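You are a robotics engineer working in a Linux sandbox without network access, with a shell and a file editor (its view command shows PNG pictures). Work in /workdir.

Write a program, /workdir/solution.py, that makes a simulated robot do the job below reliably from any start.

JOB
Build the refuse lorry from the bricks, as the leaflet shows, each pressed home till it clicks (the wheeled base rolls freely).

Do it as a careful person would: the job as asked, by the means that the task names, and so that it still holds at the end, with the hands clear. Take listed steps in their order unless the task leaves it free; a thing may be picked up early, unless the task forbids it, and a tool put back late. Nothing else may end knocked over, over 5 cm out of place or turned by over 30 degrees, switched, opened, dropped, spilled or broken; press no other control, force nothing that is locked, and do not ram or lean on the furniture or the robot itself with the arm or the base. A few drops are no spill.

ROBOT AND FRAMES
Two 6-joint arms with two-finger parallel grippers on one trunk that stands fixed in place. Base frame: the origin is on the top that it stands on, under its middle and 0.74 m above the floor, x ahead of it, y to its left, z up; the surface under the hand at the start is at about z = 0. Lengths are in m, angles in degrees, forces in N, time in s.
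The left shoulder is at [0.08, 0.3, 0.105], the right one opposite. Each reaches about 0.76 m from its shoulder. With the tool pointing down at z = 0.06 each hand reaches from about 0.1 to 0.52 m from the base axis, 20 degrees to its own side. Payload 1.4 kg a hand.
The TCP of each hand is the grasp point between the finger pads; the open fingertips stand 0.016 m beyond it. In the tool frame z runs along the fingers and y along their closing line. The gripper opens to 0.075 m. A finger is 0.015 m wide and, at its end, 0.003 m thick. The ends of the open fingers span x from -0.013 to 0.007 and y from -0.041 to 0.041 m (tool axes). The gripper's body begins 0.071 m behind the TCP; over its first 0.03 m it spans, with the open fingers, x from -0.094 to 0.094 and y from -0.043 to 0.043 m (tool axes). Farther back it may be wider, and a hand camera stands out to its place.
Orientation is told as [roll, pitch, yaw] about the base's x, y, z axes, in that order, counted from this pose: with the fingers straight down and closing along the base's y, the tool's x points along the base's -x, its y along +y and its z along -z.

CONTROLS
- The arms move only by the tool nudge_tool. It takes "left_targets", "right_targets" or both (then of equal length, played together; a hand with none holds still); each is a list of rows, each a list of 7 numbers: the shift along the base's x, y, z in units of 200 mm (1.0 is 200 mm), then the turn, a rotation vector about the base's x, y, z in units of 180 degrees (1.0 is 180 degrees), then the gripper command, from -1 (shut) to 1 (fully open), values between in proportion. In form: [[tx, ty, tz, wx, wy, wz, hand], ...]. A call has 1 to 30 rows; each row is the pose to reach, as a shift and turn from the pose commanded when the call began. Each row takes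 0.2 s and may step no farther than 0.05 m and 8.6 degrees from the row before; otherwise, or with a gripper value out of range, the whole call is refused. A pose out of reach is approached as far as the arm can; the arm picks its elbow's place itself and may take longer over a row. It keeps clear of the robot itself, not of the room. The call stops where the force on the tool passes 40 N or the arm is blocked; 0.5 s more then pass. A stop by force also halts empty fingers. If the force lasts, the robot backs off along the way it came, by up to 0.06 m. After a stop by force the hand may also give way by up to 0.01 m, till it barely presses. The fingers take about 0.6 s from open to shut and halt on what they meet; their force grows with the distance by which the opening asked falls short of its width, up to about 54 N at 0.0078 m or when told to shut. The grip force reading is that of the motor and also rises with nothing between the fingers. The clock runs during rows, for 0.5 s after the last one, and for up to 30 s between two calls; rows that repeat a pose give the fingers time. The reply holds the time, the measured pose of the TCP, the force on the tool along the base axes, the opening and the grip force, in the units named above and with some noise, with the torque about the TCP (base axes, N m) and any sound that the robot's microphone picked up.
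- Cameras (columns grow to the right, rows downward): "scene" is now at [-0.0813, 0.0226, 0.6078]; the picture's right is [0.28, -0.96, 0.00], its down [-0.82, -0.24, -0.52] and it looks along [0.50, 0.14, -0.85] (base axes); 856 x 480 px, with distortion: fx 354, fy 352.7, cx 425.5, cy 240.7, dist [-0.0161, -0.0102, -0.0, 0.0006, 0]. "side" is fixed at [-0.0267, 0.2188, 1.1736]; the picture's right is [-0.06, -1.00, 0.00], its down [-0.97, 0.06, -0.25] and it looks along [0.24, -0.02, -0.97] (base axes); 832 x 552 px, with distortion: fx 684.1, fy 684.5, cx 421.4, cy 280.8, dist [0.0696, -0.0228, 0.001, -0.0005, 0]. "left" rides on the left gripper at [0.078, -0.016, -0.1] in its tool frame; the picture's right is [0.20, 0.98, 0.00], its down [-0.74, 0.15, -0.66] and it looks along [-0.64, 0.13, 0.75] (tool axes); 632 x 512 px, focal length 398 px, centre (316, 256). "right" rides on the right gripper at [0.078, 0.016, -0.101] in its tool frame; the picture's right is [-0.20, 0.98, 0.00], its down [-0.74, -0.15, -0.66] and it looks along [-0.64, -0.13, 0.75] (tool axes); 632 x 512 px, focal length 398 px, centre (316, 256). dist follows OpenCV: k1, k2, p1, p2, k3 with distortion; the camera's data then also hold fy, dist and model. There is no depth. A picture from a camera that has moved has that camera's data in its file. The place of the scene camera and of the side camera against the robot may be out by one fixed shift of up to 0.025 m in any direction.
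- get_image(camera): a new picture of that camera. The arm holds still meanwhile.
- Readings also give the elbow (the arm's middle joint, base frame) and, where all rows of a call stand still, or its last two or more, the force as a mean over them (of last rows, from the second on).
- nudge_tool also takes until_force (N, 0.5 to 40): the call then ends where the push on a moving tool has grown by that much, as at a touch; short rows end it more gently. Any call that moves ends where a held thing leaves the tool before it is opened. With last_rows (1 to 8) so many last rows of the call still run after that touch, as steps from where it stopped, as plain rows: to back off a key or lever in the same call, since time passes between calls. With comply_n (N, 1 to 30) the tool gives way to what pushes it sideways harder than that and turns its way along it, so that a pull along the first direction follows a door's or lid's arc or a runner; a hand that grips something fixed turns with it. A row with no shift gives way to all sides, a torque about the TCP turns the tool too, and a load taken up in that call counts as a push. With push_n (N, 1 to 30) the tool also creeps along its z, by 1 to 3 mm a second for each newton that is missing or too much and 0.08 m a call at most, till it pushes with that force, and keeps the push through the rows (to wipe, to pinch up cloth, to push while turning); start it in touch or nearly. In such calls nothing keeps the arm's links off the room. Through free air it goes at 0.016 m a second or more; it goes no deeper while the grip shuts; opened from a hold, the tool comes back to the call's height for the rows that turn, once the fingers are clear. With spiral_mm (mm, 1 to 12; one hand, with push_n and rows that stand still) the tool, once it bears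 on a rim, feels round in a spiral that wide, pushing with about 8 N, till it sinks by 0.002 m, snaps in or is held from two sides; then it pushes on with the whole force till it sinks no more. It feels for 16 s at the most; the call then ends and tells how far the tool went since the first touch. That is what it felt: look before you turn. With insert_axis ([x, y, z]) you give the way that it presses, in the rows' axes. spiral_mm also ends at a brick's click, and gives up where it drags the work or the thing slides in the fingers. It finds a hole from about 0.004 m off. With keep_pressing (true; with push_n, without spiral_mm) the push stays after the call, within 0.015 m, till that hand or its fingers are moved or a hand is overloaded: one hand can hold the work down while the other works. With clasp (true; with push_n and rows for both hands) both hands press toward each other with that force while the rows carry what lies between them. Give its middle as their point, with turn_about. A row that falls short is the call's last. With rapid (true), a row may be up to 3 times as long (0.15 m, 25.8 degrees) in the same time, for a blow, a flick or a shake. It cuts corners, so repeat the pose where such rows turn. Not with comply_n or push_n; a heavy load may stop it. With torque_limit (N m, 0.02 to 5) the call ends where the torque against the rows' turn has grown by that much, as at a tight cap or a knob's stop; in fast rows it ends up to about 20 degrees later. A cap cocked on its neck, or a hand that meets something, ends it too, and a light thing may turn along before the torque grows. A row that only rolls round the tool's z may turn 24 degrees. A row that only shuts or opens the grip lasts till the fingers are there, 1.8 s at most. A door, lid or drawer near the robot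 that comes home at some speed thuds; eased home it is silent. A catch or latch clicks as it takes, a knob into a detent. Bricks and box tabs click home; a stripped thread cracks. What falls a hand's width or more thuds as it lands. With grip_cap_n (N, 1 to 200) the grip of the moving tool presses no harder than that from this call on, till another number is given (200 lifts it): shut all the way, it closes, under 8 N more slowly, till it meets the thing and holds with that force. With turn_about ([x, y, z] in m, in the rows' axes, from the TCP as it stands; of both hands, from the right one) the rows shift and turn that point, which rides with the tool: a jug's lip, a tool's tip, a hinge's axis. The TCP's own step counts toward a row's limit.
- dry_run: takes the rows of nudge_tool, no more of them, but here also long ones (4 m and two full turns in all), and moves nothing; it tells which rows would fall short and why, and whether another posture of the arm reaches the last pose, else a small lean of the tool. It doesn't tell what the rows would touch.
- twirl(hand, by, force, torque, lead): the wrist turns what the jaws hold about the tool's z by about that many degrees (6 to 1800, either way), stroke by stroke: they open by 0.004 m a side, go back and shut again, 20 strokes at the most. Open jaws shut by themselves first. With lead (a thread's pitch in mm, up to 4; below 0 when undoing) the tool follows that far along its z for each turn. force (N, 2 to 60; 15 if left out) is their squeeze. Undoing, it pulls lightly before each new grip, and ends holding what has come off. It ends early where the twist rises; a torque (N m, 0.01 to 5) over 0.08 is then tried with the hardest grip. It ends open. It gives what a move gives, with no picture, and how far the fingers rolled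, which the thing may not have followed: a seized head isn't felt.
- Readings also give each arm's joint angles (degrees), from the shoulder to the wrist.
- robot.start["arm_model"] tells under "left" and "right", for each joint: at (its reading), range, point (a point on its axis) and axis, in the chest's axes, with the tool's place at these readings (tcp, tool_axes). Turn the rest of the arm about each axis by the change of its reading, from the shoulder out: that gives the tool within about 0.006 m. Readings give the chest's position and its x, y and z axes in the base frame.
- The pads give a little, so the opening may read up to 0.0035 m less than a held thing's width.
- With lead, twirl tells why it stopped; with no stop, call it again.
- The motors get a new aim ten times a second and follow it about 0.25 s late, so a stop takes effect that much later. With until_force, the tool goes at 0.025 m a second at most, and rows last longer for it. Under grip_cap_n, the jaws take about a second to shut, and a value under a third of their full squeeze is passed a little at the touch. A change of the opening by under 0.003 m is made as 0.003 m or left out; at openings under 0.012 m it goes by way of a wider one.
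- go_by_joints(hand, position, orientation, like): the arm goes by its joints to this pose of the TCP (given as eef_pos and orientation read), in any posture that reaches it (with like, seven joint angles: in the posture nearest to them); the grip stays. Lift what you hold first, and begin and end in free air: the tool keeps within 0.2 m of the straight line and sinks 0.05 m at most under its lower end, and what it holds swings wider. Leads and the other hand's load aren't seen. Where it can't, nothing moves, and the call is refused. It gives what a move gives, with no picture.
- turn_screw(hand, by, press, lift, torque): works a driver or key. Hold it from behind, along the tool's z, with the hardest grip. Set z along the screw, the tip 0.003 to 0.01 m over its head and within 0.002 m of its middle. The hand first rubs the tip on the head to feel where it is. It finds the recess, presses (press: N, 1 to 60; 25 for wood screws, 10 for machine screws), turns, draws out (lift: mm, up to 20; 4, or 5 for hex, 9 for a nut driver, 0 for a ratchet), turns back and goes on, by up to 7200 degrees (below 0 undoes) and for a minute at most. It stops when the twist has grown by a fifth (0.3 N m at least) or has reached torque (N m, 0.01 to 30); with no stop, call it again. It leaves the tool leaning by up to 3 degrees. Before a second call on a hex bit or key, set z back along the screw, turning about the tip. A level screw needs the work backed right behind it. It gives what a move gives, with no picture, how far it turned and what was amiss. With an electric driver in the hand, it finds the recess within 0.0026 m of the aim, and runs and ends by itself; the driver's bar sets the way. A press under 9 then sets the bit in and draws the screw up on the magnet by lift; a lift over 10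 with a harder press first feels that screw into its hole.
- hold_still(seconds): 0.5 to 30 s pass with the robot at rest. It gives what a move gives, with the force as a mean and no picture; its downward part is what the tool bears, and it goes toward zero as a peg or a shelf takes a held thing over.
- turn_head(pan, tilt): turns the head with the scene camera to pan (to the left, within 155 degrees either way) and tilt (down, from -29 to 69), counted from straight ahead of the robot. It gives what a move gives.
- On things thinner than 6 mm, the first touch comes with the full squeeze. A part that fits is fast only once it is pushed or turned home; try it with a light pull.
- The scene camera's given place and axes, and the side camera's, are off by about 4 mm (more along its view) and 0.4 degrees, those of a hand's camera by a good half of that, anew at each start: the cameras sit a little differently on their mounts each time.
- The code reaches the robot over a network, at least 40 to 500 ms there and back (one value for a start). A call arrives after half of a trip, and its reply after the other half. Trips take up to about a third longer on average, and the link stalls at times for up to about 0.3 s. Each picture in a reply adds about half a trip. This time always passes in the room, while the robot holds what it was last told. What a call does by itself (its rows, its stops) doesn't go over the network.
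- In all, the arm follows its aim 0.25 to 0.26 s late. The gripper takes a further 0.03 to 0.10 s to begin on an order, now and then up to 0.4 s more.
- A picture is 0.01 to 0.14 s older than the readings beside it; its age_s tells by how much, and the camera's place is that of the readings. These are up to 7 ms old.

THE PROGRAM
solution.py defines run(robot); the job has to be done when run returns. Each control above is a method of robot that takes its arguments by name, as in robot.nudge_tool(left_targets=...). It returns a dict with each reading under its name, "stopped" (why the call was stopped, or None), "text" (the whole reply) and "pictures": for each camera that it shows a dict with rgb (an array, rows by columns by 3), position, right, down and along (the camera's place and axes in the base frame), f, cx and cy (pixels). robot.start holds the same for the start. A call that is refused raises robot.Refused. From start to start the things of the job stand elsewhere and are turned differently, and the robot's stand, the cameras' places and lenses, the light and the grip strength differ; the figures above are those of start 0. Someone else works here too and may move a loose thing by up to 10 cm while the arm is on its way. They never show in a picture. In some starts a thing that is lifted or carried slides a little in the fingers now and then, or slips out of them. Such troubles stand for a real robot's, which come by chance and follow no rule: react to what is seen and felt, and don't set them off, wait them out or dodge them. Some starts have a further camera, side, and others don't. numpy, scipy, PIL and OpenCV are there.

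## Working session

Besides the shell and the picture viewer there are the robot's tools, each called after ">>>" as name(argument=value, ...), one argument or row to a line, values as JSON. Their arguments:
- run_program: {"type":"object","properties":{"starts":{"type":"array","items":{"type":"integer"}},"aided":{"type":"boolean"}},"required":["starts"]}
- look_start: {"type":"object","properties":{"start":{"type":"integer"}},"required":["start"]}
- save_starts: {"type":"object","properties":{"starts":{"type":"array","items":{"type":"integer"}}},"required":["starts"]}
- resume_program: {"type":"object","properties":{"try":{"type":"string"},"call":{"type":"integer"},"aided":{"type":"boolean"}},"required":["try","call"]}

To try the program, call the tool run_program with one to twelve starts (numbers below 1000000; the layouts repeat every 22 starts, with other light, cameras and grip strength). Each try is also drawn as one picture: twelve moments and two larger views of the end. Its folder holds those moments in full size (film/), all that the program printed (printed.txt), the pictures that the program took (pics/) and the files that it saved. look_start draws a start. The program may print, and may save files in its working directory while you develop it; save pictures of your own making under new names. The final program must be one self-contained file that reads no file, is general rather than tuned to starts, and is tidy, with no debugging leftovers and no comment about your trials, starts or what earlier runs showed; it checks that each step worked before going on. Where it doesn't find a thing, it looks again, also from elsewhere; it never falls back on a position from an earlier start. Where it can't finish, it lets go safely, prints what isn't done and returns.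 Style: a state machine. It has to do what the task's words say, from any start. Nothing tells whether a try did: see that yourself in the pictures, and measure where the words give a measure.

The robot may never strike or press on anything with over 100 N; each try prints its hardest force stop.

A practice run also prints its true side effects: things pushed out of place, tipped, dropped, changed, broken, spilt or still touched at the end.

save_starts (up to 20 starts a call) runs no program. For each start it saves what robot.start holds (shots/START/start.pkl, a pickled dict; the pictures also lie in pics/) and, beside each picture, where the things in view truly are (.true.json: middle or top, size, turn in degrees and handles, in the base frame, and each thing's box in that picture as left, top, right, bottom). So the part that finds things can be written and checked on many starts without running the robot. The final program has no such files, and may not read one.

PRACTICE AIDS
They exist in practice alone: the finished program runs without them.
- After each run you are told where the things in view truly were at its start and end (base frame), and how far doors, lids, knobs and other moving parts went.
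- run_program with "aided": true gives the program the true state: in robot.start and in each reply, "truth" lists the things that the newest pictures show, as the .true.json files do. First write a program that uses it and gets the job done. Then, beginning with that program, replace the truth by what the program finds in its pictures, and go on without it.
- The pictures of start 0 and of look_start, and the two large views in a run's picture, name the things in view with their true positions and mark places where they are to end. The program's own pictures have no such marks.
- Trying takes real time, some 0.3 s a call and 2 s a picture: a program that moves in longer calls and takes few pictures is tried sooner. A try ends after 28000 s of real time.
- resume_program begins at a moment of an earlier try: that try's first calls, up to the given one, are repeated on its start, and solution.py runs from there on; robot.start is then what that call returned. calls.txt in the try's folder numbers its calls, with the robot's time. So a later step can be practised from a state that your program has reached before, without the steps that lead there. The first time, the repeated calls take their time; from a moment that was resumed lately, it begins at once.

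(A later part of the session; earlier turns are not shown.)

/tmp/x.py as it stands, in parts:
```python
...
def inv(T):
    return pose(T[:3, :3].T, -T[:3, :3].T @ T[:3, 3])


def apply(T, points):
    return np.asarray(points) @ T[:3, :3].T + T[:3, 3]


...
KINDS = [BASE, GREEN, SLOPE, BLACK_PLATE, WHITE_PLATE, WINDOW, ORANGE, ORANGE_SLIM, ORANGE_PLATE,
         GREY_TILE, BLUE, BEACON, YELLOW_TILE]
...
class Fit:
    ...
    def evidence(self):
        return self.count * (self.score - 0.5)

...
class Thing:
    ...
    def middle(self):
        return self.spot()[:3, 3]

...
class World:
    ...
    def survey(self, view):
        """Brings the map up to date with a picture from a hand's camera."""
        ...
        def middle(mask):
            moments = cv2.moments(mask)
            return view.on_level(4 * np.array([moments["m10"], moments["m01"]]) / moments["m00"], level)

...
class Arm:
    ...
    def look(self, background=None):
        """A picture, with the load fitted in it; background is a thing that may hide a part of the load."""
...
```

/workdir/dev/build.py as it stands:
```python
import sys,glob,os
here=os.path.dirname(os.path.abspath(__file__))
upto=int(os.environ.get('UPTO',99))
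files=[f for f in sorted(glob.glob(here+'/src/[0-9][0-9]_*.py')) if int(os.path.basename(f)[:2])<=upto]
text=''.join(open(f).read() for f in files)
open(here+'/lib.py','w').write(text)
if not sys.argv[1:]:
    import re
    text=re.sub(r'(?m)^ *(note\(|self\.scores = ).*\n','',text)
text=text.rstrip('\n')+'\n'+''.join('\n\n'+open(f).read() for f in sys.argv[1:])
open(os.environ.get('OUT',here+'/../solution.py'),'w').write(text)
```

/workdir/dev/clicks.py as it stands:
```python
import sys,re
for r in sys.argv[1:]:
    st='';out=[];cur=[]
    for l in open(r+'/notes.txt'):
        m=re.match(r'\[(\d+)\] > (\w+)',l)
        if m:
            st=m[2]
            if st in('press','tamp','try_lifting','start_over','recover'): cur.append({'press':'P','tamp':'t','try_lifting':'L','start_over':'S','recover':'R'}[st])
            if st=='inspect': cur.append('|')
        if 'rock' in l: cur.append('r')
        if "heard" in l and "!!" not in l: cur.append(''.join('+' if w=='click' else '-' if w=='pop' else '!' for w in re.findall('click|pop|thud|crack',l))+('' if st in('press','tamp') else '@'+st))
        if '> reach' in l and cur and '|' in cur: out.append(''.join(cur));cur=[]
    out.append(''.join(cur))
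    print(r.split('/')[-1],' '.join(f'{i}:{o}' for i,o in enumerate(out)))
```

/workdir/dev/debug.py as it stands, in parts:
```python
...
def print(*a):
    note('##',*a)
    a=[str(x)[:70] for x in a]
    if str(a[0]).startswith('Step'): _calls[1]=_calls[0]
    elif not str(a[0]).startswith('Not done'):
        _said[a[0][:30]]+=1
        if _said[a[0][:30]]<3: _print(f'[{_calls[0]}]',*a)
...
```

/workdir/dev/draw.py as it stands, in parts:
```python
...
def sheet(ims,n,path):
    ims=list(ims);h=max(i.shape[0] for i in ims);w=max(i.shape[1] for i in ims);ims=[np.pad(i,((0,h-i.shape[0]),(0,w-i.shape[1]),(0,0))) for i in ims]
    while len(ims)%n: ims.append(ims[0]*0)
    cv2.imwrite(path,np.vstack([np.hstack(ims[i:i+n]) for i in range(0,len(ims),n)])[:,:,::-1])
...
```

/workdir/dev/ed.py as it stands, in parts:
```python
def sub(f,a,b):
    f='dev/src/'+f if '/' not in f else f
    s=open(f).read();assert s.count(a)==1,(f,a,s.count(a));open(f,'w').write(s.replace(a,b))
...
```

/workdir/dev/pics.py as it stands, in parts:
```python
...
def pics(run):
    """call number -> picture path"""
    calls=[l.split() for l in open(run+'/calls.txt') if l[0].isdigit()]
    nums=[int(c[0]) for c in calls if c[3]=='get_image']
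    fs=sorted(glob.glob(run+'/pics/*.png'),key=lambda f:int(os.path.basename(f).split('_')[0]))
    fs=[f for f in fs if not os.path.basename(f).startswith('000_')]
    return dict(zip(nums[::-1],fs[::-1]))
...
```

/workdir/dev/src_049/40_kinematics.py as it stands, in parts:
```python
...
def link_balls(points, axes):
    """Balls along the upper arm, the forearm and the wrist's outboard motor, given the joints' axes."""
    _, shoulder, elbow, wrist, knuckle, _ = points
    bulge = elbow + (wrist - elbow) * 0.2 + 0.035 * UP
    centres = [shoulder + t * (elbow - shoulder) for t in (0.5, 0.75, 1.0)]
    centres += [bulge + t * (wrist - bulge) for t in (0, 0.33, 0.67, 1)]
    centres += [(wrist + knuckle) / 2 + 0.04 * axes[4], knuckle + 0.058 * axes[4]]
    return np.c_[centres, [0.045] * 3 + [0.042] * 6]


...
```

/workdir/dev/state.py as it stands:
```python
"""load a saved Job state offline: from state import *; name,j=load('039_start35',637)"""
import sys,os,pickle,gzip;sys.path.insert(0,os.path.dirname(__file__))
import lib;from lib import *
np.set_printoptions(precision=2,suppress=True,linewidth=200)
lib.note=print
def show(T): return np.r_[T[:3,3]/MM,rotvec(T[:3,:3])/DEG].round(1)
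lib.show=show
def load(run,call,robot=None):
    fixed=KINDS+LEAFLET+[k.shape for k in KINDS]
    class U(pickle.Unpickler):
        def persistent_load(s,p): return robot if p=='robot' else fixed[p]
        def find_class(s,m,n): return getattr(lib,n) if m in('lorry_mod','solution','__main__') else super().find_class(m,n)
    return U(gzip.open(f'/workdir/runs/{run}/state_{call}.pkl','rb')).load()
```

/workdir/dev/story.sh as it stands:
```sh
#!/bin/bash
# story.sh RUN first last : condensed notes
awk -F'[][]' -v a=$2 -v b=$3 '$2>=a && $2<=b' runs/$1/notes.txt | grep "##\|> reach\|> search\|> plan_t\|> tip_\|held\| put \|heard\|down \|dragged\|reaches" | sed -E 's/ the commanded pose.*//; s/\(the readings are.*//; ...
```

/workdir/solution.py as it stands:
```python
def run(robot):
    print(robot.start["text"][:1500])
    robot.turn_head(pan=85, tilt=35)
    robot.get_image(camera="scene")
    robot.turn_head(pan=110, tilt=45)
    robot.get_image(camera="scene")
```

>>> resume_program(
  try="050_start210",
  call=292,
  aided=true,
)

```text
start 210: the program ran to its end; ended at 466 s after 4 calls; force stops 0; side effects: none; picture: runs/051_start210/film.png
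truly, at the start (base frame, m): dark grey wheeled base middle [0.314, -0.135, 0.018], turned 73.0 degrees; green two-by-four brick middle [0.164, 0.086, 0.012], turned -136.0 degrees; green two-by-four brick middle [0.36, -0.485, 0.012], turned -32.0 degrees; black two-by-four building plate middle [0.425, -0.191, 0.005], turned -56.0 degrees; black two-by-four building plate middle [0.183, -0.416, 0.005], turned -85.0 degrees; orange two-by-four brick middle [0.379, 0.024, 0.012], turned -42.0 degrees; white two-by-four building plate middle [0.085, 0.106, 0.005], turned -65.0 degrees; white two-by-four building plate middle [0.261, 0.025, 0.005], turned -66.0 degrees; green two-by-four brick middle [0.208, 0.377, 0.012], turned -80.0 degrees; green two-by-four brick middle [0.361, 0.32, 0.012], turned -4.0 degrees; green two-by-four sloped brick middle [0.365, -0.384, 0.012], turned 92.0 degrees; green two-by-four brick middle [0.279, -0.272, 0.012], turned 98.0 degrees; orange one-by-four brick middle [0.434, 0.118, 0.012], turned 9.0 degrees; orange one-by-four brick middle [0.354, 0.205, 0.012], turned -76.0 degrees; white one-by-four window frame middle [0.239, 0.137, 0.021], turned 85.0 degrees; grey two-by-four building tile middle [0.518, 0.186, 0.003], turned -27.0 degrees
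truly, at the end (base frame, m): dark grey wheeled base middle [0.304, -0.129, 0.018], turned 138.0 degrees; green two-by-four brick middle [0.164, 0.086, 0.012], turned -136.0 degrees; green two-by-four brick middle [0.315, -0.117, 0.044], turned 138.0 degrees; black two-by-four building plate middle [0.34, -0.161, 0.037], turned 48.0 degrees; black two-by-four building plate middle [0.269, -0.097, 0.037], turned 48.0 degrees; orange two-by-four brick middle [0.169, -0.082, 0.016], turned -95.0 degrees; white two-by-four building plate middle [0.085, 0.106, 0.005], turned -65.0 degrees; white two-by-four building plate middle [0.261, 0.025, 0.005], turned -66.0 degrees; green two-by-four brick middle [0.208, 0.377, 0.012], turned -80.0 degrees; green two-by-four brick middle [0.361, 0.32, 0.012], turned -4.0 degrees; green two-by-four sloped brick middle [0.365, -0.384, 0.012], turned 92.0 degrees; green two-by-four brick middle [0.294, -0.14, 0.044], turned 138.0 degrees; orange one-by-four brick middle [0.434, 0.118, 0.012], turned 9.0 degrees; orange one-by-four brick middle [0.354, 0.205, 0.012], turned -76.0 degrees; white one-by-four window frame middle [0.239, 0.137, 0.021], turned 85.0 degrees; grey two-by-four building tile middle [0.518, 0.186, 0.003], turned -27.0 degrees
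t: 463.1
left_eef_pos: [-0.0026, 0.186, 0.1228]
left_orientation: [-38.5, 6.7, -52.6]
left_contact_force: [-1.3, 0.2, -1.2]
left_moment: [-0.01, 0.0, 0.03]
left_finger_gap: 0.0745
left_finger_force: 0.2
left_joint angles: [60.4, -37.0, 0.0, 139.6, 77.8, 51.0, 10.0]
left_elbow: [-0.009, 0.421, 0.316]
right_eef_pos: [0.322, -0.2974, 0.459]
right_orientation: [-0.2, -65.4, 0.5]
right_contact_force: [-0.2, 1.0, -0.4]
right_moment: [-0.01, -0.02, 0.02]
right_finger_gap: 0.0745
right_finger_force: 0.1
right_joint angles: [0.9, -11.0, 0.0, 46.1, 79.5, 90.5, 0.2]
right_elbow: [0.0299, -0.2999, 0.364]
left joints allow a turn about the tool's z of: [20.0, 0.0]
the left upper arm leant on something, up to 67 N
chest position: [-0.0001, 0.0001, 0.105]
chest axes: [[1.0, -0.0001, 0.0], [0.0001, 1.0, 0.0], [0.0, 0.0, 1.0]]
head pan, tilt: [45.1, 52.0]
hardest press of base, trunk or arm so far: 66 N
stops so far: 1
stopped in row 5 (left hand): the arm was blocked (forearm on something outside); the commanded pose is now the measured one
```

```bash
cd /workdir; cp /tmp/final_a.py solution.py; ls runs/051_start210/pics | tail -6; python3 -c "
from PIL import Image;import glob
f=sorted(glob.glob('runs/051_start210/pics/*scene.png'))[-2:]
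im=[Image.open(x) for x in f]
o=Image.new('RGB',(856,960))
for i,x in enumerate(im):o.paste(x,(0,480*i))
o.save('dev/t.png')"
```

```text
334_scene.json
334_scene.png
336_scene.json
336_scene.png
```

View /workdir/dev/t.png

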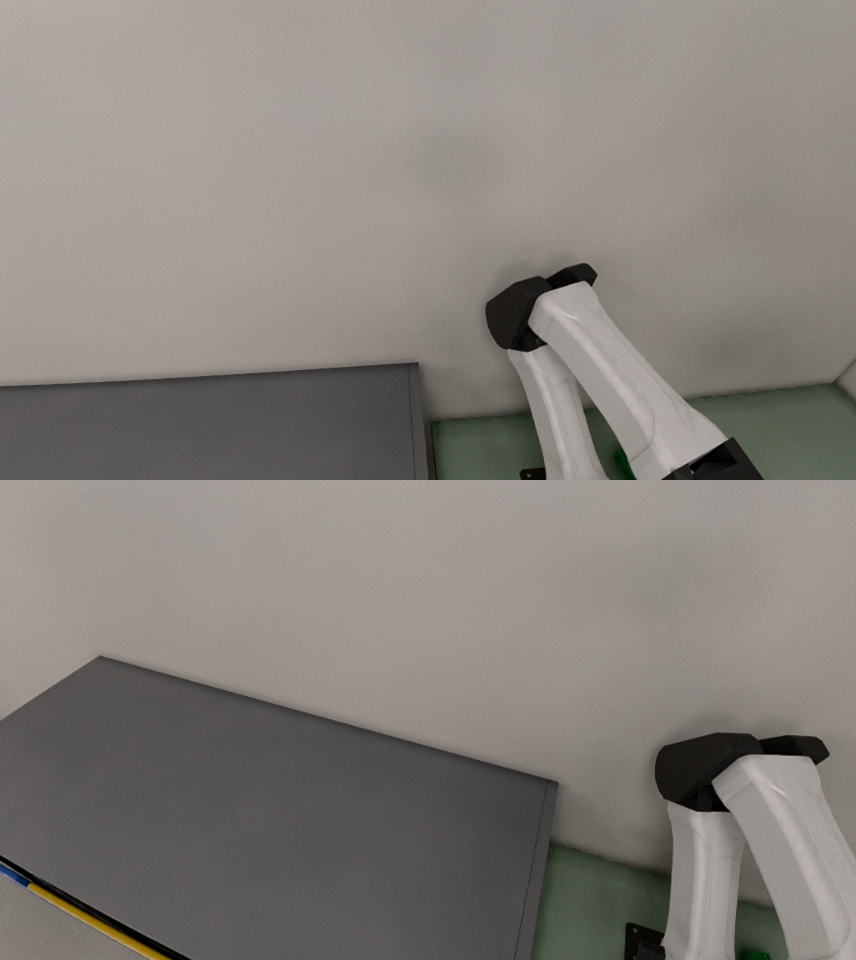

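```bash
cd /workdir; python3 - <<'E'
import sys;sys.path.insert(0,'dev')
from ed import *
sub('dev/src/40_kinematics.py',"[0.045] * 3 + [0.042] * 6]","[0.045, 0.045, 0.075] + [0.042] * 6]")
E
cat dev/ed.py; sed -n 285,305p dev/src/46_world.py; sed -n 1,50p dev/src/70_plans.py; cat dev/replay.py; cat dev/lost.py
```

```text
def sub(f,a,b):
    f='dev/src/'+f if '/' not in f else f
    s=open(f).read();assert s.count(a)==1,(f,a,s.count(a));open(f,'w').write(s.replace(a,b))
def between_(f,a,b,new):
    """replace from the start of a up to (not including) b"""
    f='dev/src/'+f if '/' not in f else f
    s=open(f).read();assert s.count(a)==1,(f,a,s.count(a));i=s.index(a);j=s.index(b,i+1) if b else len(s);open(f,'w').write(s[:i]+new+s[j:])
                    seen = inv(view.camera) @ shift(*target - middle(mask)) @ view.camera @ seen
            poses.append(seen)
        overlaps = np.array([overlap(seen) for seen in poses])
        chosen = [poses[i] for i in np.argsort(-overlaps)[:12 * effort] if overlaps[i] > max(0.45, overlaps.max() - 0.12)]
        starts = sorted(((*view.slide(shape, seen, 12 * effort ** 2), seen) for seen in chosen), key=lambda s: -s[0])
        fits = [Fit(poses[0])]
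        for _, start, seen in starts[:3 * effort]:
            slopes, noise = view.calibration.effects(view.q, view.slack, seen)
            spread = self.estimate.spread(view.calibration.index, slopes) + noise + freedom(rest, 20 * MM)
            fits.append(view.fit(shape, start, seen, spread))
        return max((fit for fit in fits if fit.count == 0 or overlap(fit.seen) > 0.5), key=Fit.evidence)

    def drop_surplus(self):
        """Where a kind is in the map too often, one has been moved: the one seen longest ago goes."""
        for kind in KINDS:
            found = sorted((thing for thing in self.things if thing.kind is kind), key=lambda thing: -thing.last_seen)
            for thing in found[self.stock[kind]:]:
                self.things.remove(thing)

    def missing(self):
        return [kind for kind in KINDS if sum(thing.kind is kind for thing in self.things) < self.stock[kind]]


# ---------------------------------------------------------------- planning where to grip and where to put down

class Grasp:
    """A pose of the tool over a thing's spot on the table; rest is how the thing is to lie when it is set down.

    With no width it is the pose in which the shut fingers press on the thing's top.
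    """

    def __init__(self, tool, width, tips, rest, true=False):
        self.tool, self.width, self.tips, self.rest, self.true = tool, width, tips, rest, true
        self.opening = min(width + 16 * MM, OPENING) if width else 0.0


def off_middle(kind):
    """How far from a part's middle it is held for building, away from the camera's side.

    A slim part is held clear of its neighbour. One that goes over an axle is held inside it, lest the lorry tip.
    """
    if kind.width < 20 * MM:
        return 1 * MM
    return -3.5 * MM * any(slot.kind is kind and slot.over_axle and kind.form != "round" for slot in LEAFLET)


def grasps(thing):
    """The ways to grip a thing, the plainest first. The true ones serve for building."""
    kind, found = thing.kind, []
    size = np.abs(thing.rest[:3, :3]) @ [kind.length, kind.width, kind.height]
    if kind.form == "round":
        size = np.minimum(size, kind.length)
    for quarter, tilt, offset in itertools.product(range(4), range(-48, 49, 8), (0, -1, 1)):
        free, width = size[:2] if quarter % 2 == 0 else size[1::-1]
        by_ends = width > kind.length - 1 * MM
        tips = 9 * MM if size[2] > 10 * MM and (by_ends or kind is not SLOPE) else 1.5 * MM
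        along = offset * (free / 2 - 8 * MM)
        if kind is BASE:
            tips, along = max(19 * MM, thing.top() - 70 * MM), offset * 10 * MM
        elif by_ends and thing.upright() and (offset == tilt == 0 or kind.width < 20 * MM):
            along = off_middle(kind)
        across_studs = abs(thing.rest[1 - quarter % 2, 2]) > 0.1
        if width < OPENING - 8 * MM and not across_studs and (offset == 0 or free > 20 * MM and kind is not BEACON):
            tip = (along, 0, tips + 7 * MM * abs(np.sin(tilt * DEG)))
            tool = flat(0, 0, quarter * np.pi / 2) @ pose(ry(tilt * DEG) @ DOWN, tip) @ shift(z=-TIP)
            true = by_ends and tilt == offset == 0 and thing.upright()
            found.append((abs(tilt) / 16 + 2 * abs(offset) + 0.4 * (not by_ends), Grasp(tool, width, tips, thing.rest, true)))
    return [grasp for _, grasp in sorted(found, key=lambda pair: pair[0])]


def next_grasps(thing):
import sys,os;sys.path.insert(0,os.path.dirname(__file__));from pics import *
import time,re
class Cam:
    def __init__(s,p): s.p=p
    def get_image(s,camera): return {'pictures':{camera:s.p}}
def start_of(run):
    f=run+'/start.pkl'
    if os.path.exists(f): return pickle.load(open(f,'rb'))
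    return pickle.load(open(f"shots/{int(run.split('start')[1])}/start.pkl",'rb'))
def rebuild(run,last=None,verbose=False,skip=()):
    """replays the pictures of a run up to a call (default: the end of study_base)"""
    class Rb: start=start_of(run)
    if last is None: last=int(re.search(r'\[(\d+)\] > decide',open(run+'/notes.txt').read())[1])
    w=World();L,R=Arm(Rb,'left',w),Arm(Rb,'right',w);L.other,R.other=R,L;A=dict(left=L,right=R);P=pics(run)
    w.room=Room([View(load(P[n])) for n in sorted(P) if 'scene' in P[n]][:3],[L.foot,R.foot]);w.unseen=1.0*w.room.is_open(w.cells,8*MM);views={}
    for n in sorted(P):
        side=P[n].split('_')[-1][:-4]
        if n>last or side not in A or n in skip: continue
        a=A[side];a.robot=Cam(load(P[n]));v=a.look();old=set(w.things);w.survey(v);views[n]=v
        if verbose: print(n,side,(a.q/DEG).round(),'+',[t.kind.name for t in w.things if t not in old],'-',[t.kind.name for t in old if t not in w.things])
    w.room.register(w.things)
    return w,L,R,views
def truth(s):
    return json.load(open(f'shots/{s%22}/pics/000_scene.true.json'))['things']
def plan_picture(w,k=420,extra=()):
    X,Y=np.meshgrid(np.arange(0.85,-0.2,-1/k),np.arange(0.95,-0.8,-1/k),indexing='ij');P=np.dstack([X,Y,0*X]);im=np.zeros(X.shape+(3,),np.uint8)
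    for v in w.room.views:
        x=np.dstack([v.sample(v.rgb[...,c],P) for c in range(3)]);im=np.where(x.sum(2,keepdims=True)>0,x,im).astype(np.uint8)
    px=lambda p:(np.c_[(0.95-p[:,1])*k,(0.85-p[:,0])*k]).astype(np.int32)
    for s in w.room.fixtures+w.room.plates: cv2.polylines(im,[cv2.convexHull(px(s.corners))],True,(255,0,0),1)
    for t in w.things:
        for s in t.bulk(): cv2.polylines(im,[cv2.convexHull(px(s.corners))],True,(255,0,255),1)
    return im
if __name__=='__main__':
    ims=[]
    for path in sys.argv[1:]:
        w,L,R,views=rebuild(path);s=int(re.search(r'start(\d+)',path)[1]);E=[]
        for t in truth(s):
            x=min(w.things,key=lambda x:np.linalg.norm(x.middle()[:2]-t['centre'][:2]));e=(x.middle()[:2]-t['centre'][:2])/MM;E.append(np.linalg.norm(e))
            if E[-1]>6: print('  ',t['name'],x.kind.name,e)
        print(path,len(w.things),'err',np.mean(E).round(1),np.max(E).round(1))
        for a in(L,R):
            i=a.calibration.index;m=w.estimate.mean[i];sd=np.sqrt(np.diag(w.estimate.covariance))[i]
            print('  ',m[:9]/DEG,'shift',m[15:18]/MM,'lean',m[18:20]/DEG,'+-',sd[18:20]/DEG,'mount',m[20:23]/MM,'+-',sd[20:23]/MM)
        ims.append(plan_picture(w))
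    sheet(ims,2,'dev/t.png')
import sys;sys.path.insert(0,'/workdir/dev');from pair import *
import lib
for s in map(int,sys.argv[2:]):
    run=f'runs/{sys.argv[1]}_start{s}';txt=open(run+'/notes.txt').read()
    steps=[int(n) for n in re.findall(r'\[(\d+)\] ## Step',txt)]
    w,L,R,views=rebuild(run);P=pics(run);lorry=[t for t in w.things if t.kind is BASE][0];w.base_found=True
    import copy;E0=copy.deepcopy((w.estimate.mean,w.estimate.covariance));out=[]
    for k,n0 in enumerate(steps):
        n=max(m for m in P if m<=n0);lorry.shape=lorry_shape(k+1)
        w.things=[];w.lost_lorry=lorry;a=L if 'left' in P[n] else R;a.robot=Cam(load(P[n]));a.gap=.075;v=a.look();t=time.time()
        w.recognise=lambda *a:False
        g=w.off_by_a_stud;F=[]
        def o(*a): f=g(*a);F.append((round(float(f.score),2),round(f.share,2)));return f
        w.off_by_a_stud=o;w.survey(v);w.off_by_a_stud=g
        print(s,k,n,'found' if w.lost_lorry is None else 'LOST ',flat_terms(lorry.spot()).round(3),F,round(time.time()-t,1))
```

```bash
cd /workdir; cat dev/src/20_parts.py | sed -n 1,211p
```

```text
# ---------------------------------------------------------------- the parts and the leaflet's steps

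PITCH, BRICK, PLATE, DECK = 16 * MM, 19.2 * MM, 6.4 * MM, 31.6 * MM
STUD, STUD_OUTER, STUD_INNER, SEAM = 4.3 * MM, 4.6 * MM, 2.9 * MM, 0.25 * MM
WALL, TUBE = 3.0 * MM, (4.8 * MM, 6.4 * MM)


class Shape:
    """Sample points on a thing's edges, and the convex bodies it is made of.

    Its origin is the middle of its underside, and x runs along its length.
    """

    def __init__(self):
        self.points, self.tangents, self.brighter = np.zeros((3, 0, 3))
        self.solids, self.studs = [], []

    def add(self, points, tangents, brighter=0.0):
        self.points = np.r_[self.points, points]
        self.tangents = np.r_[self.tangents, np.broadcast_to(tangents, points.shape)]
        self.brighter = np.r_[self.brighter, np.broadcast_to(brighter, points.shape)]

    def line(self, a, b):
        count = max(1, int(np.linalg.norm(b - a) / (1.5 * MM)))
        self.add(a + np.outer((np.arange(count) + 0.5) / count, b - a), unit(b - a))

    def loop(self, corners):
        for a, b in zip(corners, np.roll(corners, 1, axis=0)):
            self.line(a, b)

    def ring(self, T, radius, count, outside=0):
        """A circle round the z axis of T; outside is +1 or -1 where that side is brighter or darker."""
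        a = (np.arange(count) + 0.5) * 2 * np.pi / count
        out = np.c_[np.cos(a), np.sin(a), 0 * a] @ T[:3, :3].T
        self.add(T[:3, 3] + radius * out, np.cross(T[:3, 2], out), outside * out)
        return T[:3, 3] + radius * out

    def prism(self, half_length, profile):
        ends = [np.array([[s * half_length, y, z] for y, z in profile]) for s in (-1, 1)]
        for end in ends:
            self.loop(end)
        for a, b in zip(*ends):
            self.line(a, b)
        self.solids.append(Solid(np.vstack(ends)))

    def block(self, half_length, half_width, low, high):
        self.prism(half_length, [(-half_width, low), (half_width, low), (half_width, high), (-half_width, high)])

    def cylinder(self, T, radius, low, high, count):
        rims = [self.ring(T @ shift(z=z), radius, count)[::count // 16] for z in (low, high)]
        self.solids.append(Solid(np.vstack(rims)))

    def stud_grid(self, columns, rows, z, y=0.0):
        for i, j in itertools.product(range(columns), range(rows)):
            top = shift((i - (columns - 1) / 2) * PITCH, y + (j - (rows - 1) / 2) * PITCH, z + STUD)
            self.ring(top, STUD_INNER, 12, 1)
            self.ring(top, STUD_OUTER, 12, -1)
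            self.studs.append(top[:3, 3])

    def hollow(self, columns, rows):
        """The inner edge of the walls and the ends of the tubes, which show when a part lies on its back."""
        x, y = columns * PITCH / 2 - WALL, rows * PITCH / 2 - WALL
        self.loop(np.array([(-x, -y, SEAM), (x, -y, SEAM), (x, y, SEAM), (-x, y, SEAM)]))
        for i in range((columns - 1) * (rows - 1)):
            for radius in TUBE:
                self.ring(shift((i + 1 - columns / 2) * PITCH, 0, SEAM), radius, 16)

    def corners(self):
        return np.vstack([solid.corners for solid in self.solids] + self.studs)

    def joined(self, other, T):
        """This shape with another one set on it at T; edges that end up buried are left out."""
        whole = Shape()
        solids = [s.moved(T) for s in other.solids]
        keep = np.min([s.distance(self.points) for s in solids], axis=0) > -1 * MM
        whole.add(self.points[keep], self.tangents[keep], self.brighter[keep])
        points = apply(T, other.points)
        fresh = np.min([s.distance(points) for s in self.solids], axis=0) > 0.5 * MM
        whole.add(points[fresh], other.tangents[fresh] @ T[:3, :3].T, other.brighter[fresh] @ T[:3, :3].T)
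        whole.solids = self.solids + solids
        whole.studs = [p for p in self.studs if min(s.distance(p) for s in solids) > 0]
        whole.studs += [apply(T, p) for p in other.studs]
        return whole


class Kind:
    """A sort of part: its colour, size, shape and the turn after which it looks the same."""

    def __init__(self, name, colour, columns, rows, height, form="brick"):
        self.name, self.colour, self.height, self.form = name, colour, height, form
        self.length, self.width = columns * PITCH, rows * PITCH
        self.good_score = 0.6 if colour != "dark" else 0.55 if form == "base" else 0.5
        self.period = 2 * np.pi if form == "slope" else np.pi / 2 if columns == rows else np.pi
        self.shape = shape = Shape()
        x, y = self.length / 2 - SEAM, self.width / 2 - SEAM
        if form == "slope":
            shape.prism(x, [(-y, SEAM), (y, SEAM), (y, height), (0, height), (-y, PLATE)])
        elif form == "round":
            shape.cylinder(pose(), x - 0.15 * MM, SEAM, height, 64)
        elif form == "base":
            shape.block(x, y, height - 9.8 * MM, height)
            for along, side in itertools.product((-1, 1), (-1, 1)):
                axle = pose(rx(-side * np.pi / 2), (along * 49 * MM, 0, 13.8 * MM))
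                shape.cylinder(axle, 13.6 * MM, 33.6 * MM, 46.4 * MM, 16)
        else:
            shape.block(x, y, SEAM, height)
        if form not in ("base", "round"):
            shape.hollow(columns, rows)
        if form == "slope":
            shape.stud_grid(columns, 1, height, PITCH / 2)
        elif form != "tile":
            shape.stud_grid(columns, rows, height)

    def resting(self, rotation):
        """Its pose over its spot on the table when it is turned thus."""
        corners = self.shape.corners() @ rotation.T
        return pose(rotation, np.r_[-(rotation @ UP)[:2] * self.height / 2, -corners[:, 2].min()])

    def turns(self, rest):
        return np.arange(0, self.period if abs(rest[2, 2]) > 0.99 else 2 * np.pi, 7.5 * DEG)

    def tumbles(self):
        """The ways in which it may lie after a fall, other than upright."""
        rotations = [rx(np.pi / 2), rx(np.pi)]
        if self.form == "slope":
            rotations += [rx(-np.pi / 2), rx(138.6 * DEG)]
        if self.form == "round":
            rotations += [rx(np.pi / 2) @ rz(spin * DEG) for spin in (30, 60)]
        if self.length > self.width and self.height == BRICK:
            rotations += [ry(np.pi / 2)]
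        return [self.resting(rotation) for rotation in rotations]


BASE = Kind("wheeled base", "dark", 8, 4, DECK, "base")
GREEN = Kind("green 2x4 brick", "green", 4, 2, BRICK)
SLOPE = Kind("green sloped brick", "green", 4, 2, BRICK, "slope")
BLACK_PLATE = Kind("black plate", "dark", 4, 2, PLATE)
WHITE_PLATE = Kind("white plate", "pale", 4, 2, PLATE)
WINDOW = Kind("window frame", "pale", 4, 1, 2 * BRICK, "window")
ORANGE = Kind("orange 2x4 brick", "orange", 4, 2, BRICK)
ORANGE_SLIM = Kind("orange 1x4 brick", "orange", 4, 1, BRICK)
ORANGE_PLATE = Kind("orange plate", "orange", 4, 2, PLATE)
GREY_TILE = Kind("grey tile", "pale", 4, 2, PLATE, "tile")
BLUE = Kind("blue 2x2 brick", "blue", 2, 2, BRICK)
BEACON = Kind("yellow round brick", "yellow", 2, 2, BRICK, "round")
YELLOW_TILE = Kind("yellow tile", "yellow", 2, 2, PLATE, "tile")
KINDS = [BASE, GREEN, SLOPE, BLACK_PLATE, WHITE_PLATE, WINDOW, ORANGE, ORANGE_SLIM, ORANGE_PLATE,
         GREY_TILE, BLUE, BEACON, YELLOW_TILE]


class Slot:
    """A part's place in the lorry: in studs from the middle of the base, in plates above its deck, and its turn."""

    def __init__(self, step, kind, x, y, level, turn):
        self.step, self.kind = step, kind
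        self.pose = pose(rz(turn * DEG), (x * PITCH, y * PITCH, DECK + level * PLATE))
        self.camera_side = np.array([-np.sign(x), -float(x == 0), 0])
        self.over_axle = abs(x) >= 3

    def pose_for(self, seat):
        """Of the part's equivalent poses, the one that has the hand's camera over the lorry's middle."""
        turns = np.arange(0, 2 * np.pi - 0.1, self.kind.period)
        return max((self.pose @ flat(0, 0, turn) for turn in turns),
                   key=lambda T: (T @ inv(seat))[:3, 0] @ self.camera_side)

    def thumb_poses(self):
        """Poses of the shut hand, in the lorry's frame, that bear on the part's rows of studs, the arm's side first."""
        kind, side = self.kind, self.camera_side
        middle = apply(self.pose, (kind.height + STUD * (kind.form != "tile")) * UP)
        if self.over_axle:
            middle[0] = np.sign(middle[0]) * 47 * MM
        elif kind.form == "slope":
            middle += side * 5 * MM
        elif kind.width < 20 * MM:
            middle -= side * 3 * MM
        rows = (-0.5, -1.5, 0.5, 1.5) if kind.length > 3 * PITCH else (-0.5, 0.5)
        points = [middle + np.abs(self.pose[:3, 0]) * row * PITCH for row in rows]
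        points[0][1] += side[1] * PITCH / 2
        return [pose(np.c_[side, np.cross(side, UP), -UP], point + TIP * UP) for point in points]

    def open_side(self):
        """The level direction away from the parts that already stand beside this one; nil where none do."""
        body = box_round(apply(self.pose, self.kind.shape.solids[0].corners), np.array([1, 1, -1]) * MM).corners
        for built in LEAFLET[:LEAFLET.index(self)]:
            corners = apply(built.pose, built.kind.shape.solids[0].corners)
            if (corners.min(0) < body.max(0)).all() and (corners.max(0) > body.min(0)).all():
                return unit((self.pose - built.pose)[:3, 3] * np.abs(self.camera_side))
        return np.zeros(3)


# The cab is at +x and the building arm at -y.
LEAFLET = [Slot(*entry) for entry in (
    (2, GREEN, 0, -1, 0, 0), (2, GREEN, 0, 1, 0, 0),
    (3, BLACK_PLATE, -3, 0, 0, 90), (3, BLACK_PLATE, 3, 0, 0, 90),
    (4, ORANGE, 3, 0, 1, 90), (4, WHITE_PLATE, 1, 0, 3, 90), (4, WHITE_PLATE, -1, 0, 3, 90),
    (5, GREEN, 0, -1, 4, 0), (5, GREEN, 0, 1, 4, 0),
    (6, SLOPE, -1, 0, 7, -90), (6, GREEN, 1, 0, 7, 90),
    (7, ORANGE_SLIM, 2.5, 0, 4, 90), (7, ORANGE_SLIM, 2.5, 0, 7, 90), (7, WINDOW, 3.5, 0, 4, 90),
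    (8, GREY_TILE, 1, 0, 10, 90), (8, ORANGE_PLATE, 3, 0, 10, 90),
    (9, BLUE, -3, 0, 1, 90), (9, BLUE, -3, 0, 4, 90),
    (10, YELLOW_TILE, -3, 0, 7, 90), (10, BEACON, 3, 0, 11, 90))]


@lru_cache(maxsize=None)
def lorry_shape(count):
    """The lorry with so many of the leaflet's parts on it."""
    if count == 0:
        return BASE.shape
    slot = LEAFLET[count - 1]
    return lorry_shape(count - 1).joined(slot.kind.shape, slot.pose)
```

```bash
cd /workdir; OUT=/tmp/x.py python3 dev/build.py; cat dev/pics.py; cat > /tmp/e.py <<'E'
import sys;sys.path.insert(0,'/workdir/dev')
from state import *
import pics as PP
name,j=load('050_start210',294)
w=j.world;P=PP.pics('runs/050_start210')
print([(t.kind.name,t.middle()[:2]) for t in w.things if 'orange' in t.kind.name],w.fallen)
class Cam:
    def __init__(s,p): s.p=p
    def get_image(s,camera): return {'pictures':{camera:s.p}}
A={a.side:a for a in j.arms};ims=[]
for n in sorted(P):
    if n<263 or n>420: continue
    side=P[n].split('_')[-1][:-4]
    if side not in A: continue
    a=A[side];a.robot=Cam(PP.load(P[n]));a.load=None;v=a.look()
    p=apply(inv(v.camera),np.array([0.169,-0.082,0.016]));u=p[:2]/p[2]*v.focal+v.centre
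    if p[2]>0 and 0<u[0]<632 and 0<u[1]<430:
        g=w.guess;F=[]
        def G(view,blob,usable,shape,rest,turns,effort=1):
            f=g(view,blob,usable,shape,rest,turns,effort)
            if blob[int(u[1]),int(u[0])]: F.append((next(k.name[7:10] for k in KINDS if k.shape is shape),round(rest[2,2]),round(float(f.score),2),round(float(f.share),2),round(float(f.evidence()),1)))
            return f
        w.guess=G;w.survey(v);del w.guess
        print(n,side,u.round(),np.linalg.norm(p).round(2),F,[(t.kind.name,t.middle()[:2]) for t in w.things if np.linalg.norm(t.middle()[:2]-[.169,-.082])<.05])
        im=np.ascontiguousarray(PP.load(P[n])['rgb']);cv2.circle(im,tuple(map(int,u)),5,(255,0,255),1);ims.append(cv2.resize(im,None,fx=.5,fy=.5))
        if len(ims)>=8: break
PP.sheet(ims,4,'dev/t.png')
E
python3 /tmp/e.py
```

```text
import sys,os;sys.path.insert(0,os.path.dirname(__file__));from draw import *
def pics(run):
    """call number -> picture path"""
    calls=[l.split() for l in open(run+'/calls.txt') if l[0].isdigit()]
    nums=[int(c[0]) for c in calls if c[3]=='get_image']
    fs=sorted(glob.glob(run+'/pics/*.png'),key=lambda f:int(os.path.basename(f).split('_')[0]))
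    fs=[f for f in fs if not os.path.basename(f).startswith('000_')]
    return dict(zip(nums[::-1],fs[::-1]))
def readings(run,f):
    side=f.split('_')[-1][:-4];S=pickle.load(open(f"shots/{int(run.split('start')[1])%22}/start.pkl",'rb'))
    foot=np.r_[S['arm_model'][side]['point'][0][:2],S['chest position'][2]]
    roll,pitch,yaw=np.array(S[side+'_orientation'])*DEG
    mount=inv(pose(rz(yaw)@ry(pitch)@rx(roll)@DOWN,S[side+'_eef_pos']))@camera_pose(S['pictures'][side])
    return inverse(camera_pose(load(f))@inv(mount),foot)
if __name__=='__main__':
    # pics.py run first last [step] [cols] [scale]: contact sheet of the pictures of these calls
    run=sys.argv[1];P=pics(run);a=[float(x) for x in sys.argv[2:]]+[None]*3;ims=[]
    for n in [n for n in sorted(P) if a[0]<=n<=a[1]][::int(a[2] or 1)]:
        im=cv2.imread(P[n])[:,:,::-1].copy();s=a[4] or 1;im=cv2.resize((255*(im/255.)**0.8).astype(np.uint8),None,fx=s,fy=s,interpolation=cv2.INTER_AREA)
        cv2.putText(im,str(n),(5,20),0,0.7,(255,0,0),2);ims.append(im)
    sheet(ims,int(a[3] or 3),'dev/t.png')
[('orange 1x4 brick', array([0.35, 0.21])), ('orange 1x4 brick', array([0.44, 0.12])), ('orange plate', array([ 0.12, -0.05]))] Counter({<lib.Kind object at 0x7f95251e6470>: 1})
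269 right [380. 163.] 0.28 [('2x4', 1, 0.0, 0.0, -0.0), ('2x4', 0, 0.0, 0.0, -0.0), ('2x4', -1, 0.0, 0.0, -0.0), ('2x4', 0, 0.0, 0.0, -0.0), ('1x4', 1, 0.65, 1.0, 42.5), ('pla', 1, 0.0, 0.0, -0.0)] []
271 right [501. 154.] 0.26 [('2x4', 1, 0.0, 0.0, -0.0), ('2x4', 0, 0.0, 0.0, -0.0), ('2x4', -1, 0.0, 0.0, -0.0), ('2x4', 0, 0.0, 0.0, -0.0), ('1x4', 1, 0.0, 0.0, -0.0), ('pla', 1, 0.0, 0.0, -0.0)] []
279 right [323. 427.] 0.43 [] []
314 left [153. 316.] 0.42 [] []
325 right [298. 126.] 0.28 [('2x4', 1, 0.0, 0.0, -0.0), ('2x4', 0, 0.0, 0.0, -0.0), ('2x4', -1, 0.0, 0.0, -0.0), ('2x4', 0, 0.0, 0.0, -0.0), ('1x4', 1, 0.0, 0.0, -0.0), ('pla', 1, 0.0, 0.0, -0.0)] []
383 right [357. 147.] 0.24 [('2x4', 1, 0.0, 0.0, -0.0), ('2x4', 0, 0.0, 0.0, -0.0), ('2x4', -1, 0.0, 0.0, -0.0), ('2x4', 0, 0.0, 0.0, -0.0), ('1x4', 1, 0.0, 0.0, -0.0), ('pla', 1, 0.0, 0.0, -0.0)] []
390 right [297. 126.] 0.26 [('2x4', 1, 0.0, 0.0, -0.0), ('2x4', 0, 0.0, 0.0, -0.0), ('2x4', -1, 0.0, 0.0, -0.0), ('2x4', 0, 0.0, 0.0, -0.0), ('1x4', 1, 0.0, 0.0, -0.0), ('pla', 1, 0.0, 0.0, -0.0)] []
400 right [260.  12.] 0.23 [('2x4', 1, 0.0, 0.0, -0.0), ('2x4', 0, 0.0, 0.0, -0.0), ('2x4', -1, 0.0, 0.0, -0.0), ('2x4', 0, 0.0, 0.0, -0.0), ('1x4', 1, 0.0, 0.0, -0.0), ('pla', 1, 0.0, 0.0, -0.0)] []
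```

View /workdir/dev/t.png

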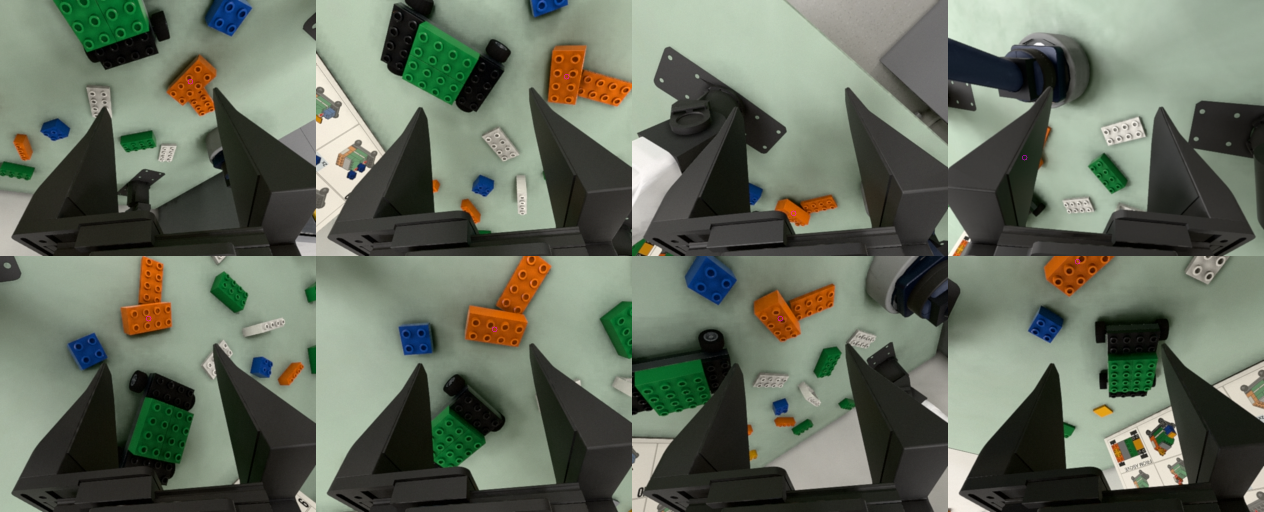

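```bash
cd /workdir; python3 dev/clicks.py runs/050_start202 | cut -c1-400; grep -n "heard\|## \|tamp" runs/050_start202/notes.txt | grep -v "> " | cut -c1-110 | sed -n 1,200p | awk 'NR<=200' | grep -v "nudge_tool \['heard: click'\]" | tail -42; dev/story.sh 050_start205 0 400 110 | tail -22
```

```text
050_start202 0:P+| 1:P+| 2:Pr|t+ 3:P+| 4:RP+| 5:P+| 6:P+| 7:RRP+| 8:P+| 9:P-+r|tttttttttttttttt 10:P+r| 11:P+r| 12:P+r| 13:P+r| 14:Pr+| 15:RP+r| 16:P+r| 17:Pr+| 18:RRRPLPLP+r| 19:P+r|tttttttttttttttttttttttt
1096:[1303]   tamped [-0.6  2.1  8.7 -3.1  0.   0.4] 1
1099:[1310]   tamp [ 47. -24. 122.] [ 0.5 -0.6 -7.3  0.2  0.2 -0.1] (0.71, 0.59) 1
1106:[1314]   tamped [-1.1 -1.8  8.   3.   1.3 -0. ] 1
1109:[1320]   tamp [ 47.  24. 122.] [-0.5 -0.9 -8.  -0.   0.1  0.1] (0.75, 0.51) 1
1116:[1324]   tamped [-1.6 -1.5  9.1  2.7  1.   0.1] 1
1119:[1330]   tamp [ 16. -24. 118.] [ 0.1 -0.8 -6.6  0.3  0.1  0. ] (0.73, 0.71) 1
1126:[1334]   tamped [-1.  -2.2  7.9  3.   1.   0.1] 1
1129:[1343]   tamp [ 16.  24. 118.] [-0.5 -0.2 -4.2  0.2  0.2  0.1] (0.78, 0.58) 1
1136:[1347]   tamped [-1.5 -1.3  9.   2.4  0.7  0.2] 1
1139:[1355]   tamp [-11.  -8. 116.] [ 1.   1.  -5.   0.1 -0.4  0.7] (0.81, 0.56) 1
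1144:[1358]   tamped [ 0.8  2.5  8.2 -2.7 -0.6  0.7] 1
1147:[1364]   tamp [-11. -24. 116.] [ 0.8  1.  -6.3 -0.1  0.1 -0.2] (0.76, 0.54) 1
1154:[1368]   tamped [ 1.5  2.5  8.1 -3.2  0.  -0.1] 1
1157:[1375]   tamp [-11.   8. 116.] [-0.2 -0.4 -5.5 -0.3 -0.6  0.1] (0.78, 0.58) 1
1162:[1378]   tamped [ 0.   1.   8.4 -3.1 -0.7  0.1] 1
1165:[1384]   tamp [-11.  24. 116.] [ 0.4  0.8 -5.4 -0.5 -0.1 -0. ] (0.71, 0.63) 1
1172:[1388]   tamped [ 0.3  2.3  9.2 -3.2 -0.4 -0. ] 1
1175:[1395]   tamp [ 47.  -8. 142.] [ 1.1 -0.2 -6.3  0.2 -0.1 -0.3] (0.77, 0.51) 1
1180:[1398]   tamped [-0.9 -0.5  8.4  3.   1.1 -0.2] 1
1183:[1405]   tamp [ 47.   8. 142.] [ 0.9 -1.3 -7.3  0.5  0.3 -0. ] (0.77, 0.53) 1
1188:[1408]   tamped [-0.6 -1.1  8.3  3.1  1.2 -0. ] 1
1191:[1415]   tamp [-47.  -8.  99.] [ 0.7 -0.7 -7.  -0.1 -0.1  0.3] (0.78, 0.38) 1
1196:[1418]   tamped [-0.3  1.8  7.8 -3.2 -0.1  0.3] 1
1199:[1424]   tamp [-47.   8.  99.] [ 0.3 -0.3 -7.9 -0.4 -0.1  0. ] (0.75, 0.35) 1
1204:[1427]   tamped [-0.1  2.   8.3 -3.7  0.1 -0. ] 1
1207:[1434]   tamp [ 47. -24. 122.] [-0.   0.5 -4.8  0.3  0.2 -0.1] (0.72, 0.59) 1
1214:[1438]   tamped [-0.7 -0.7  8.1  2.5  1.2 -0.3] 1
1217:[1444]   tamp [ 47.  24. 122.] [-0.4 -0.6 -8.1 -0.3 -0.1 -0.2] (0.75, 0.47) 1
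1224:[1448]   tamped [-1.1 -1.2  8.9  2.5  0.9 -0.2] 1
1227:[1454]   tamp [ 16. -24. 118.] [-0.7  0.4 -6.   0.4  0.  -0.1] (0.72, 0.7) 1
1234:[1458]   tamped [-1.8 -0.7  8.   3.   0.9 -0.1] 1
1237:[1465]   tamp [ 16.  24. 118.] [-0.3  0.2 -7.9 -0.7  0.4  0.4] (0.78, 0.61) 1
1244:[1469]   tamped [-0.9 -1.   8.9  2.1  1.1  0.3] 1
1247:[1476]   tamp [-11.  -8. 116.] [ 0.7  0.7 -7.  -0.1 -0.3  0.2] (0.81, 0.56) 1
1252:[1479]   tamped [ 0.5  1.8  8.1 -3.2 -0.6  0.2] 1
1255:[1485]   tamp [-11. -24. 116.] [-0.   0.3 -7.9 -0.1  0.1  0.1] (0.77, 0.55) 1
1260:[1488]   tamped [-0.   1.6  7.9 -3.5 -0.3  0.1] 1
1263:[1494]   tamp [-11.   8. 116.] [ 0.9  0.1 -7.8 -0.2 -0.1  0.1] (0.77, 0.58) 1
1270:[1498]   tamped [ 0.1  1.5  8.8 -3.3 -0.6  0.1] 1
1273:[1504]   tamp [-11.  24. 116.] [ 0.8  1.3 -4.8 -0.6  0.1  0.1] (0.7, 0.63) 1
1278:[1507]   tamped [-0.9  2.7  8.8 -3.  -0.4 -0.1] 1
1281:[1511] ## Not sure: 1 of the parts built in gave no click.
[351] > reach left green 2x4 brick [ 0.2 0.02 116.8 ] tilt 0 w 0.064 to None
[357] down [-1.7 -0.1 0.2 0.1 -0.5 0.2] [-0.2 -0.2 1.8]
[360] held 0.0626 0.82 [ 0.7 -0.9 1.7 -0.2 0.2 0.1]
[367] ## bring: the lorry is not where it was
[369] > put_down 67
[372] put [ 1.1 0.1 -0. 0. 0. -0.3] [-0.3 -0.1 3. ]
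[375] > search
[381] > plan_tipping
[381] > reach left wheeled base [ 0.31 0.15 -101.81] tilt 0 w 0.064 to [ 0.31 0.15 -101.81]
[383] > search
[383] > plan_tipping
[383] > reach left wheeled base [ 0.32 0.2 -101.89] tilt 0 w 0.064 to [ 0.32 0.2 -101.89]
[385] ## reach: the wheeled base is not where it was
[388] > search
[395] > plan_tipping
[395] > reach left wheeled base [ 0.31 0.15 -101.82] tilt 0 w 0.064 to [ 0.31 0.15 -101.82]
[397] > search
[397] > plan_tipping
[397] > reach left wheeled base [ 0.32 0.2 -101.87] tilt 0 w 0.064 to [ 0.32 0.2 -101.87]
[400] > search
[400] > plan_tipping
[400] > reach left wheeled base [ 0.31 0.15 -101.84] tilt 0 w 0.064 to [ 0.31 0.15 -101.84]
```

```bash
cd /workdir; n=$(grep -n "pop" runs/050_start202/notes.txt | head -1 | cut -d: -f1); sed -n "$((n-8)),$((n+10))p" runs/050_start202/notes.txt | cut -c1-150; for r in runs/04[689]_*; do grep -H "pop" $r/notes.txt | cut -c1-90; done | head -30; for r in runs/04[689]_*; do echo -n "$(basename $r):$(grep -c '##.*fell short: stopped' $r/notes.txt) "; done
```

```text
[597] > align 42
[598]   align [ 0.72  1.03 -0.16] h 3.9 [-0.2 -1.2] (0.8, 0.59, 0.73, 0.87)
[600]     flick [ 0.16  0.33 -0.  ] [0.23 0.33 0.  ] [0.85 1.12 1.  ]
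[600]   align [-0.23  0.04 -0.15] h 4.1 [-0.2 -0.9] (0.8, 0.62, 0.74, 0.87)
[600] > press 42
[602]   at [ 0.3  0.2  2.8 -1.2 -0.2  0.2] (0.81, 0.67, 0.75, 0.87)
[603]   lean 25 9 [-0.9  0.6 23.9] [ 0.04 -1.63  2.57 -2.31  0.32 -0.05]
[603]   sank 6.4
[604]    nudge_tool ['heard: pop']
[604]   lean 34 8 [ 0.3 -0.7 29.4] [ 0.05 -1.29  3.09 -2.79  0.23 -0.07]
[604]   sank 10.5
[605]    nudge_tool ['heard: click']
[605]   lean 38 9 [ 0.  -0.1 33.1] [ 0.01 -1.29  3.16 -2.86  0.23 -0.03]
[605]   sank 10.8
[605]   rock
[608]   at [ 0.7  0.2 -0.8  0.2 -0.   0.3] (0.8, 0.65, 0.69, 0.87)
[608] > release 43
[610] > decide 43
[610] > inspect 43
runs/046_start100/notes.txt:[896]    nudge_tool ['heard: pop']
runs/046_start100/notes.txt:[1003]    nudge_tool ['heard: pop']
runs/046_start101/notes.txt:[373]    nudge_tool ['heard: click, pop']
runs/046_start102/notes.txt:[454]    nudge_tool ['heard: click, pop']
runs/046_start106/notes.txt:[666]    nudge_tool ['heard: pop']
runs/046_start107/notes.txt:[381]    nudge_tool ['heard: click, pop']
runs/046_start107/notes.txt:[659]    nudge_tool ['heard: pop']
runs/046_start107/notes.txt:[1217]    nudge_tool ['heard: pop']
runs/046_start108/notes.txt:[860]    nudge_tool ['heard: click, pop']
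runs/048_start117/notes.txt:[883]    nudge_tool ['heard: pop']
runs/048_start118/notes.txt:[1110]    nudge_tool ['heard: pop']
runs/048_start120/notes.txt:[1168]    nudge_tool ['heard: pop']
runs/048_start121/notes.txt:[957]    nudge_tool ['heard: pop']
runs/048_start123/notes.txt:[730]    nudge_tool ['heard: pop']
runs/049_start124/notes.txt:[904]    nudge_tool ['heard: pop']
runs/049_start125/notes.txt:[568]    nudge_tool ['heard: pop']
runs/049_start125/notes.txt:[1108]    nudge_tool ['heard: pop']
runs/049_start125/notes.txt:[1132]    nudge_tool ['heard: pop']
runs/049_start125/notes.txt:[1153]    nudge_tool ['heard: pop']
runs/049_start125/notes.txt:[1159]    nudge_tool ['heard: pop']
runs/049_start125/notes.txt:[1163]    nudge_tool ['heard: click, pop']
runs/049_start125/notes.txt:[1174]    nudge_tool ['heard: pop']
runs/049_start125/notes.txt:[1179]    nudge_tool ['heard: pop']
runs/049_start125/notes.txt:[1197]    go_by_joints ['heard: pop']
runs/049_start125/notes.txt:[1208]    nudge_tool ['heard: pop']
runs/049_start125/notes.txt:[1215]    nudge_tool ['heard: click, pop']
runs/049_start125/notes.txt:[1224]    nudge_tool ['heard: pop']
runs/049_start125/notes.txt:[1237]    nudge_tool ['heard: pop']
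runs/049_start125/notes.txt:[1241]    nudge_tool ['heard: click, pop']
runs/049_start125/notes.txt:[1253]    nudge_tool ['heard: pop']
046_start100:0 046_start101:0 046_start102:0 046_start103:1 046_start104:0 046_start105:0 046_start106:0 046_start107:0 046_start108:3 046_start109:0 046_start110:0 046_start111:0 048_start112:1 048_start113:0 048_start114:0 048_start115:0 048_start116:1 048_start117:0 048_start118:0 048_start119:0 048_start120:0 048_start121:0 048_start122:0 048_start123:0 049_start124:1 049_start125:2 049_start127:0 049_start128:0 049_start129:1 049_start130:0 049_start131:0 049_start132:0 049_start137:0 049_start141:0 049_start142:0 049_start144:0 
```

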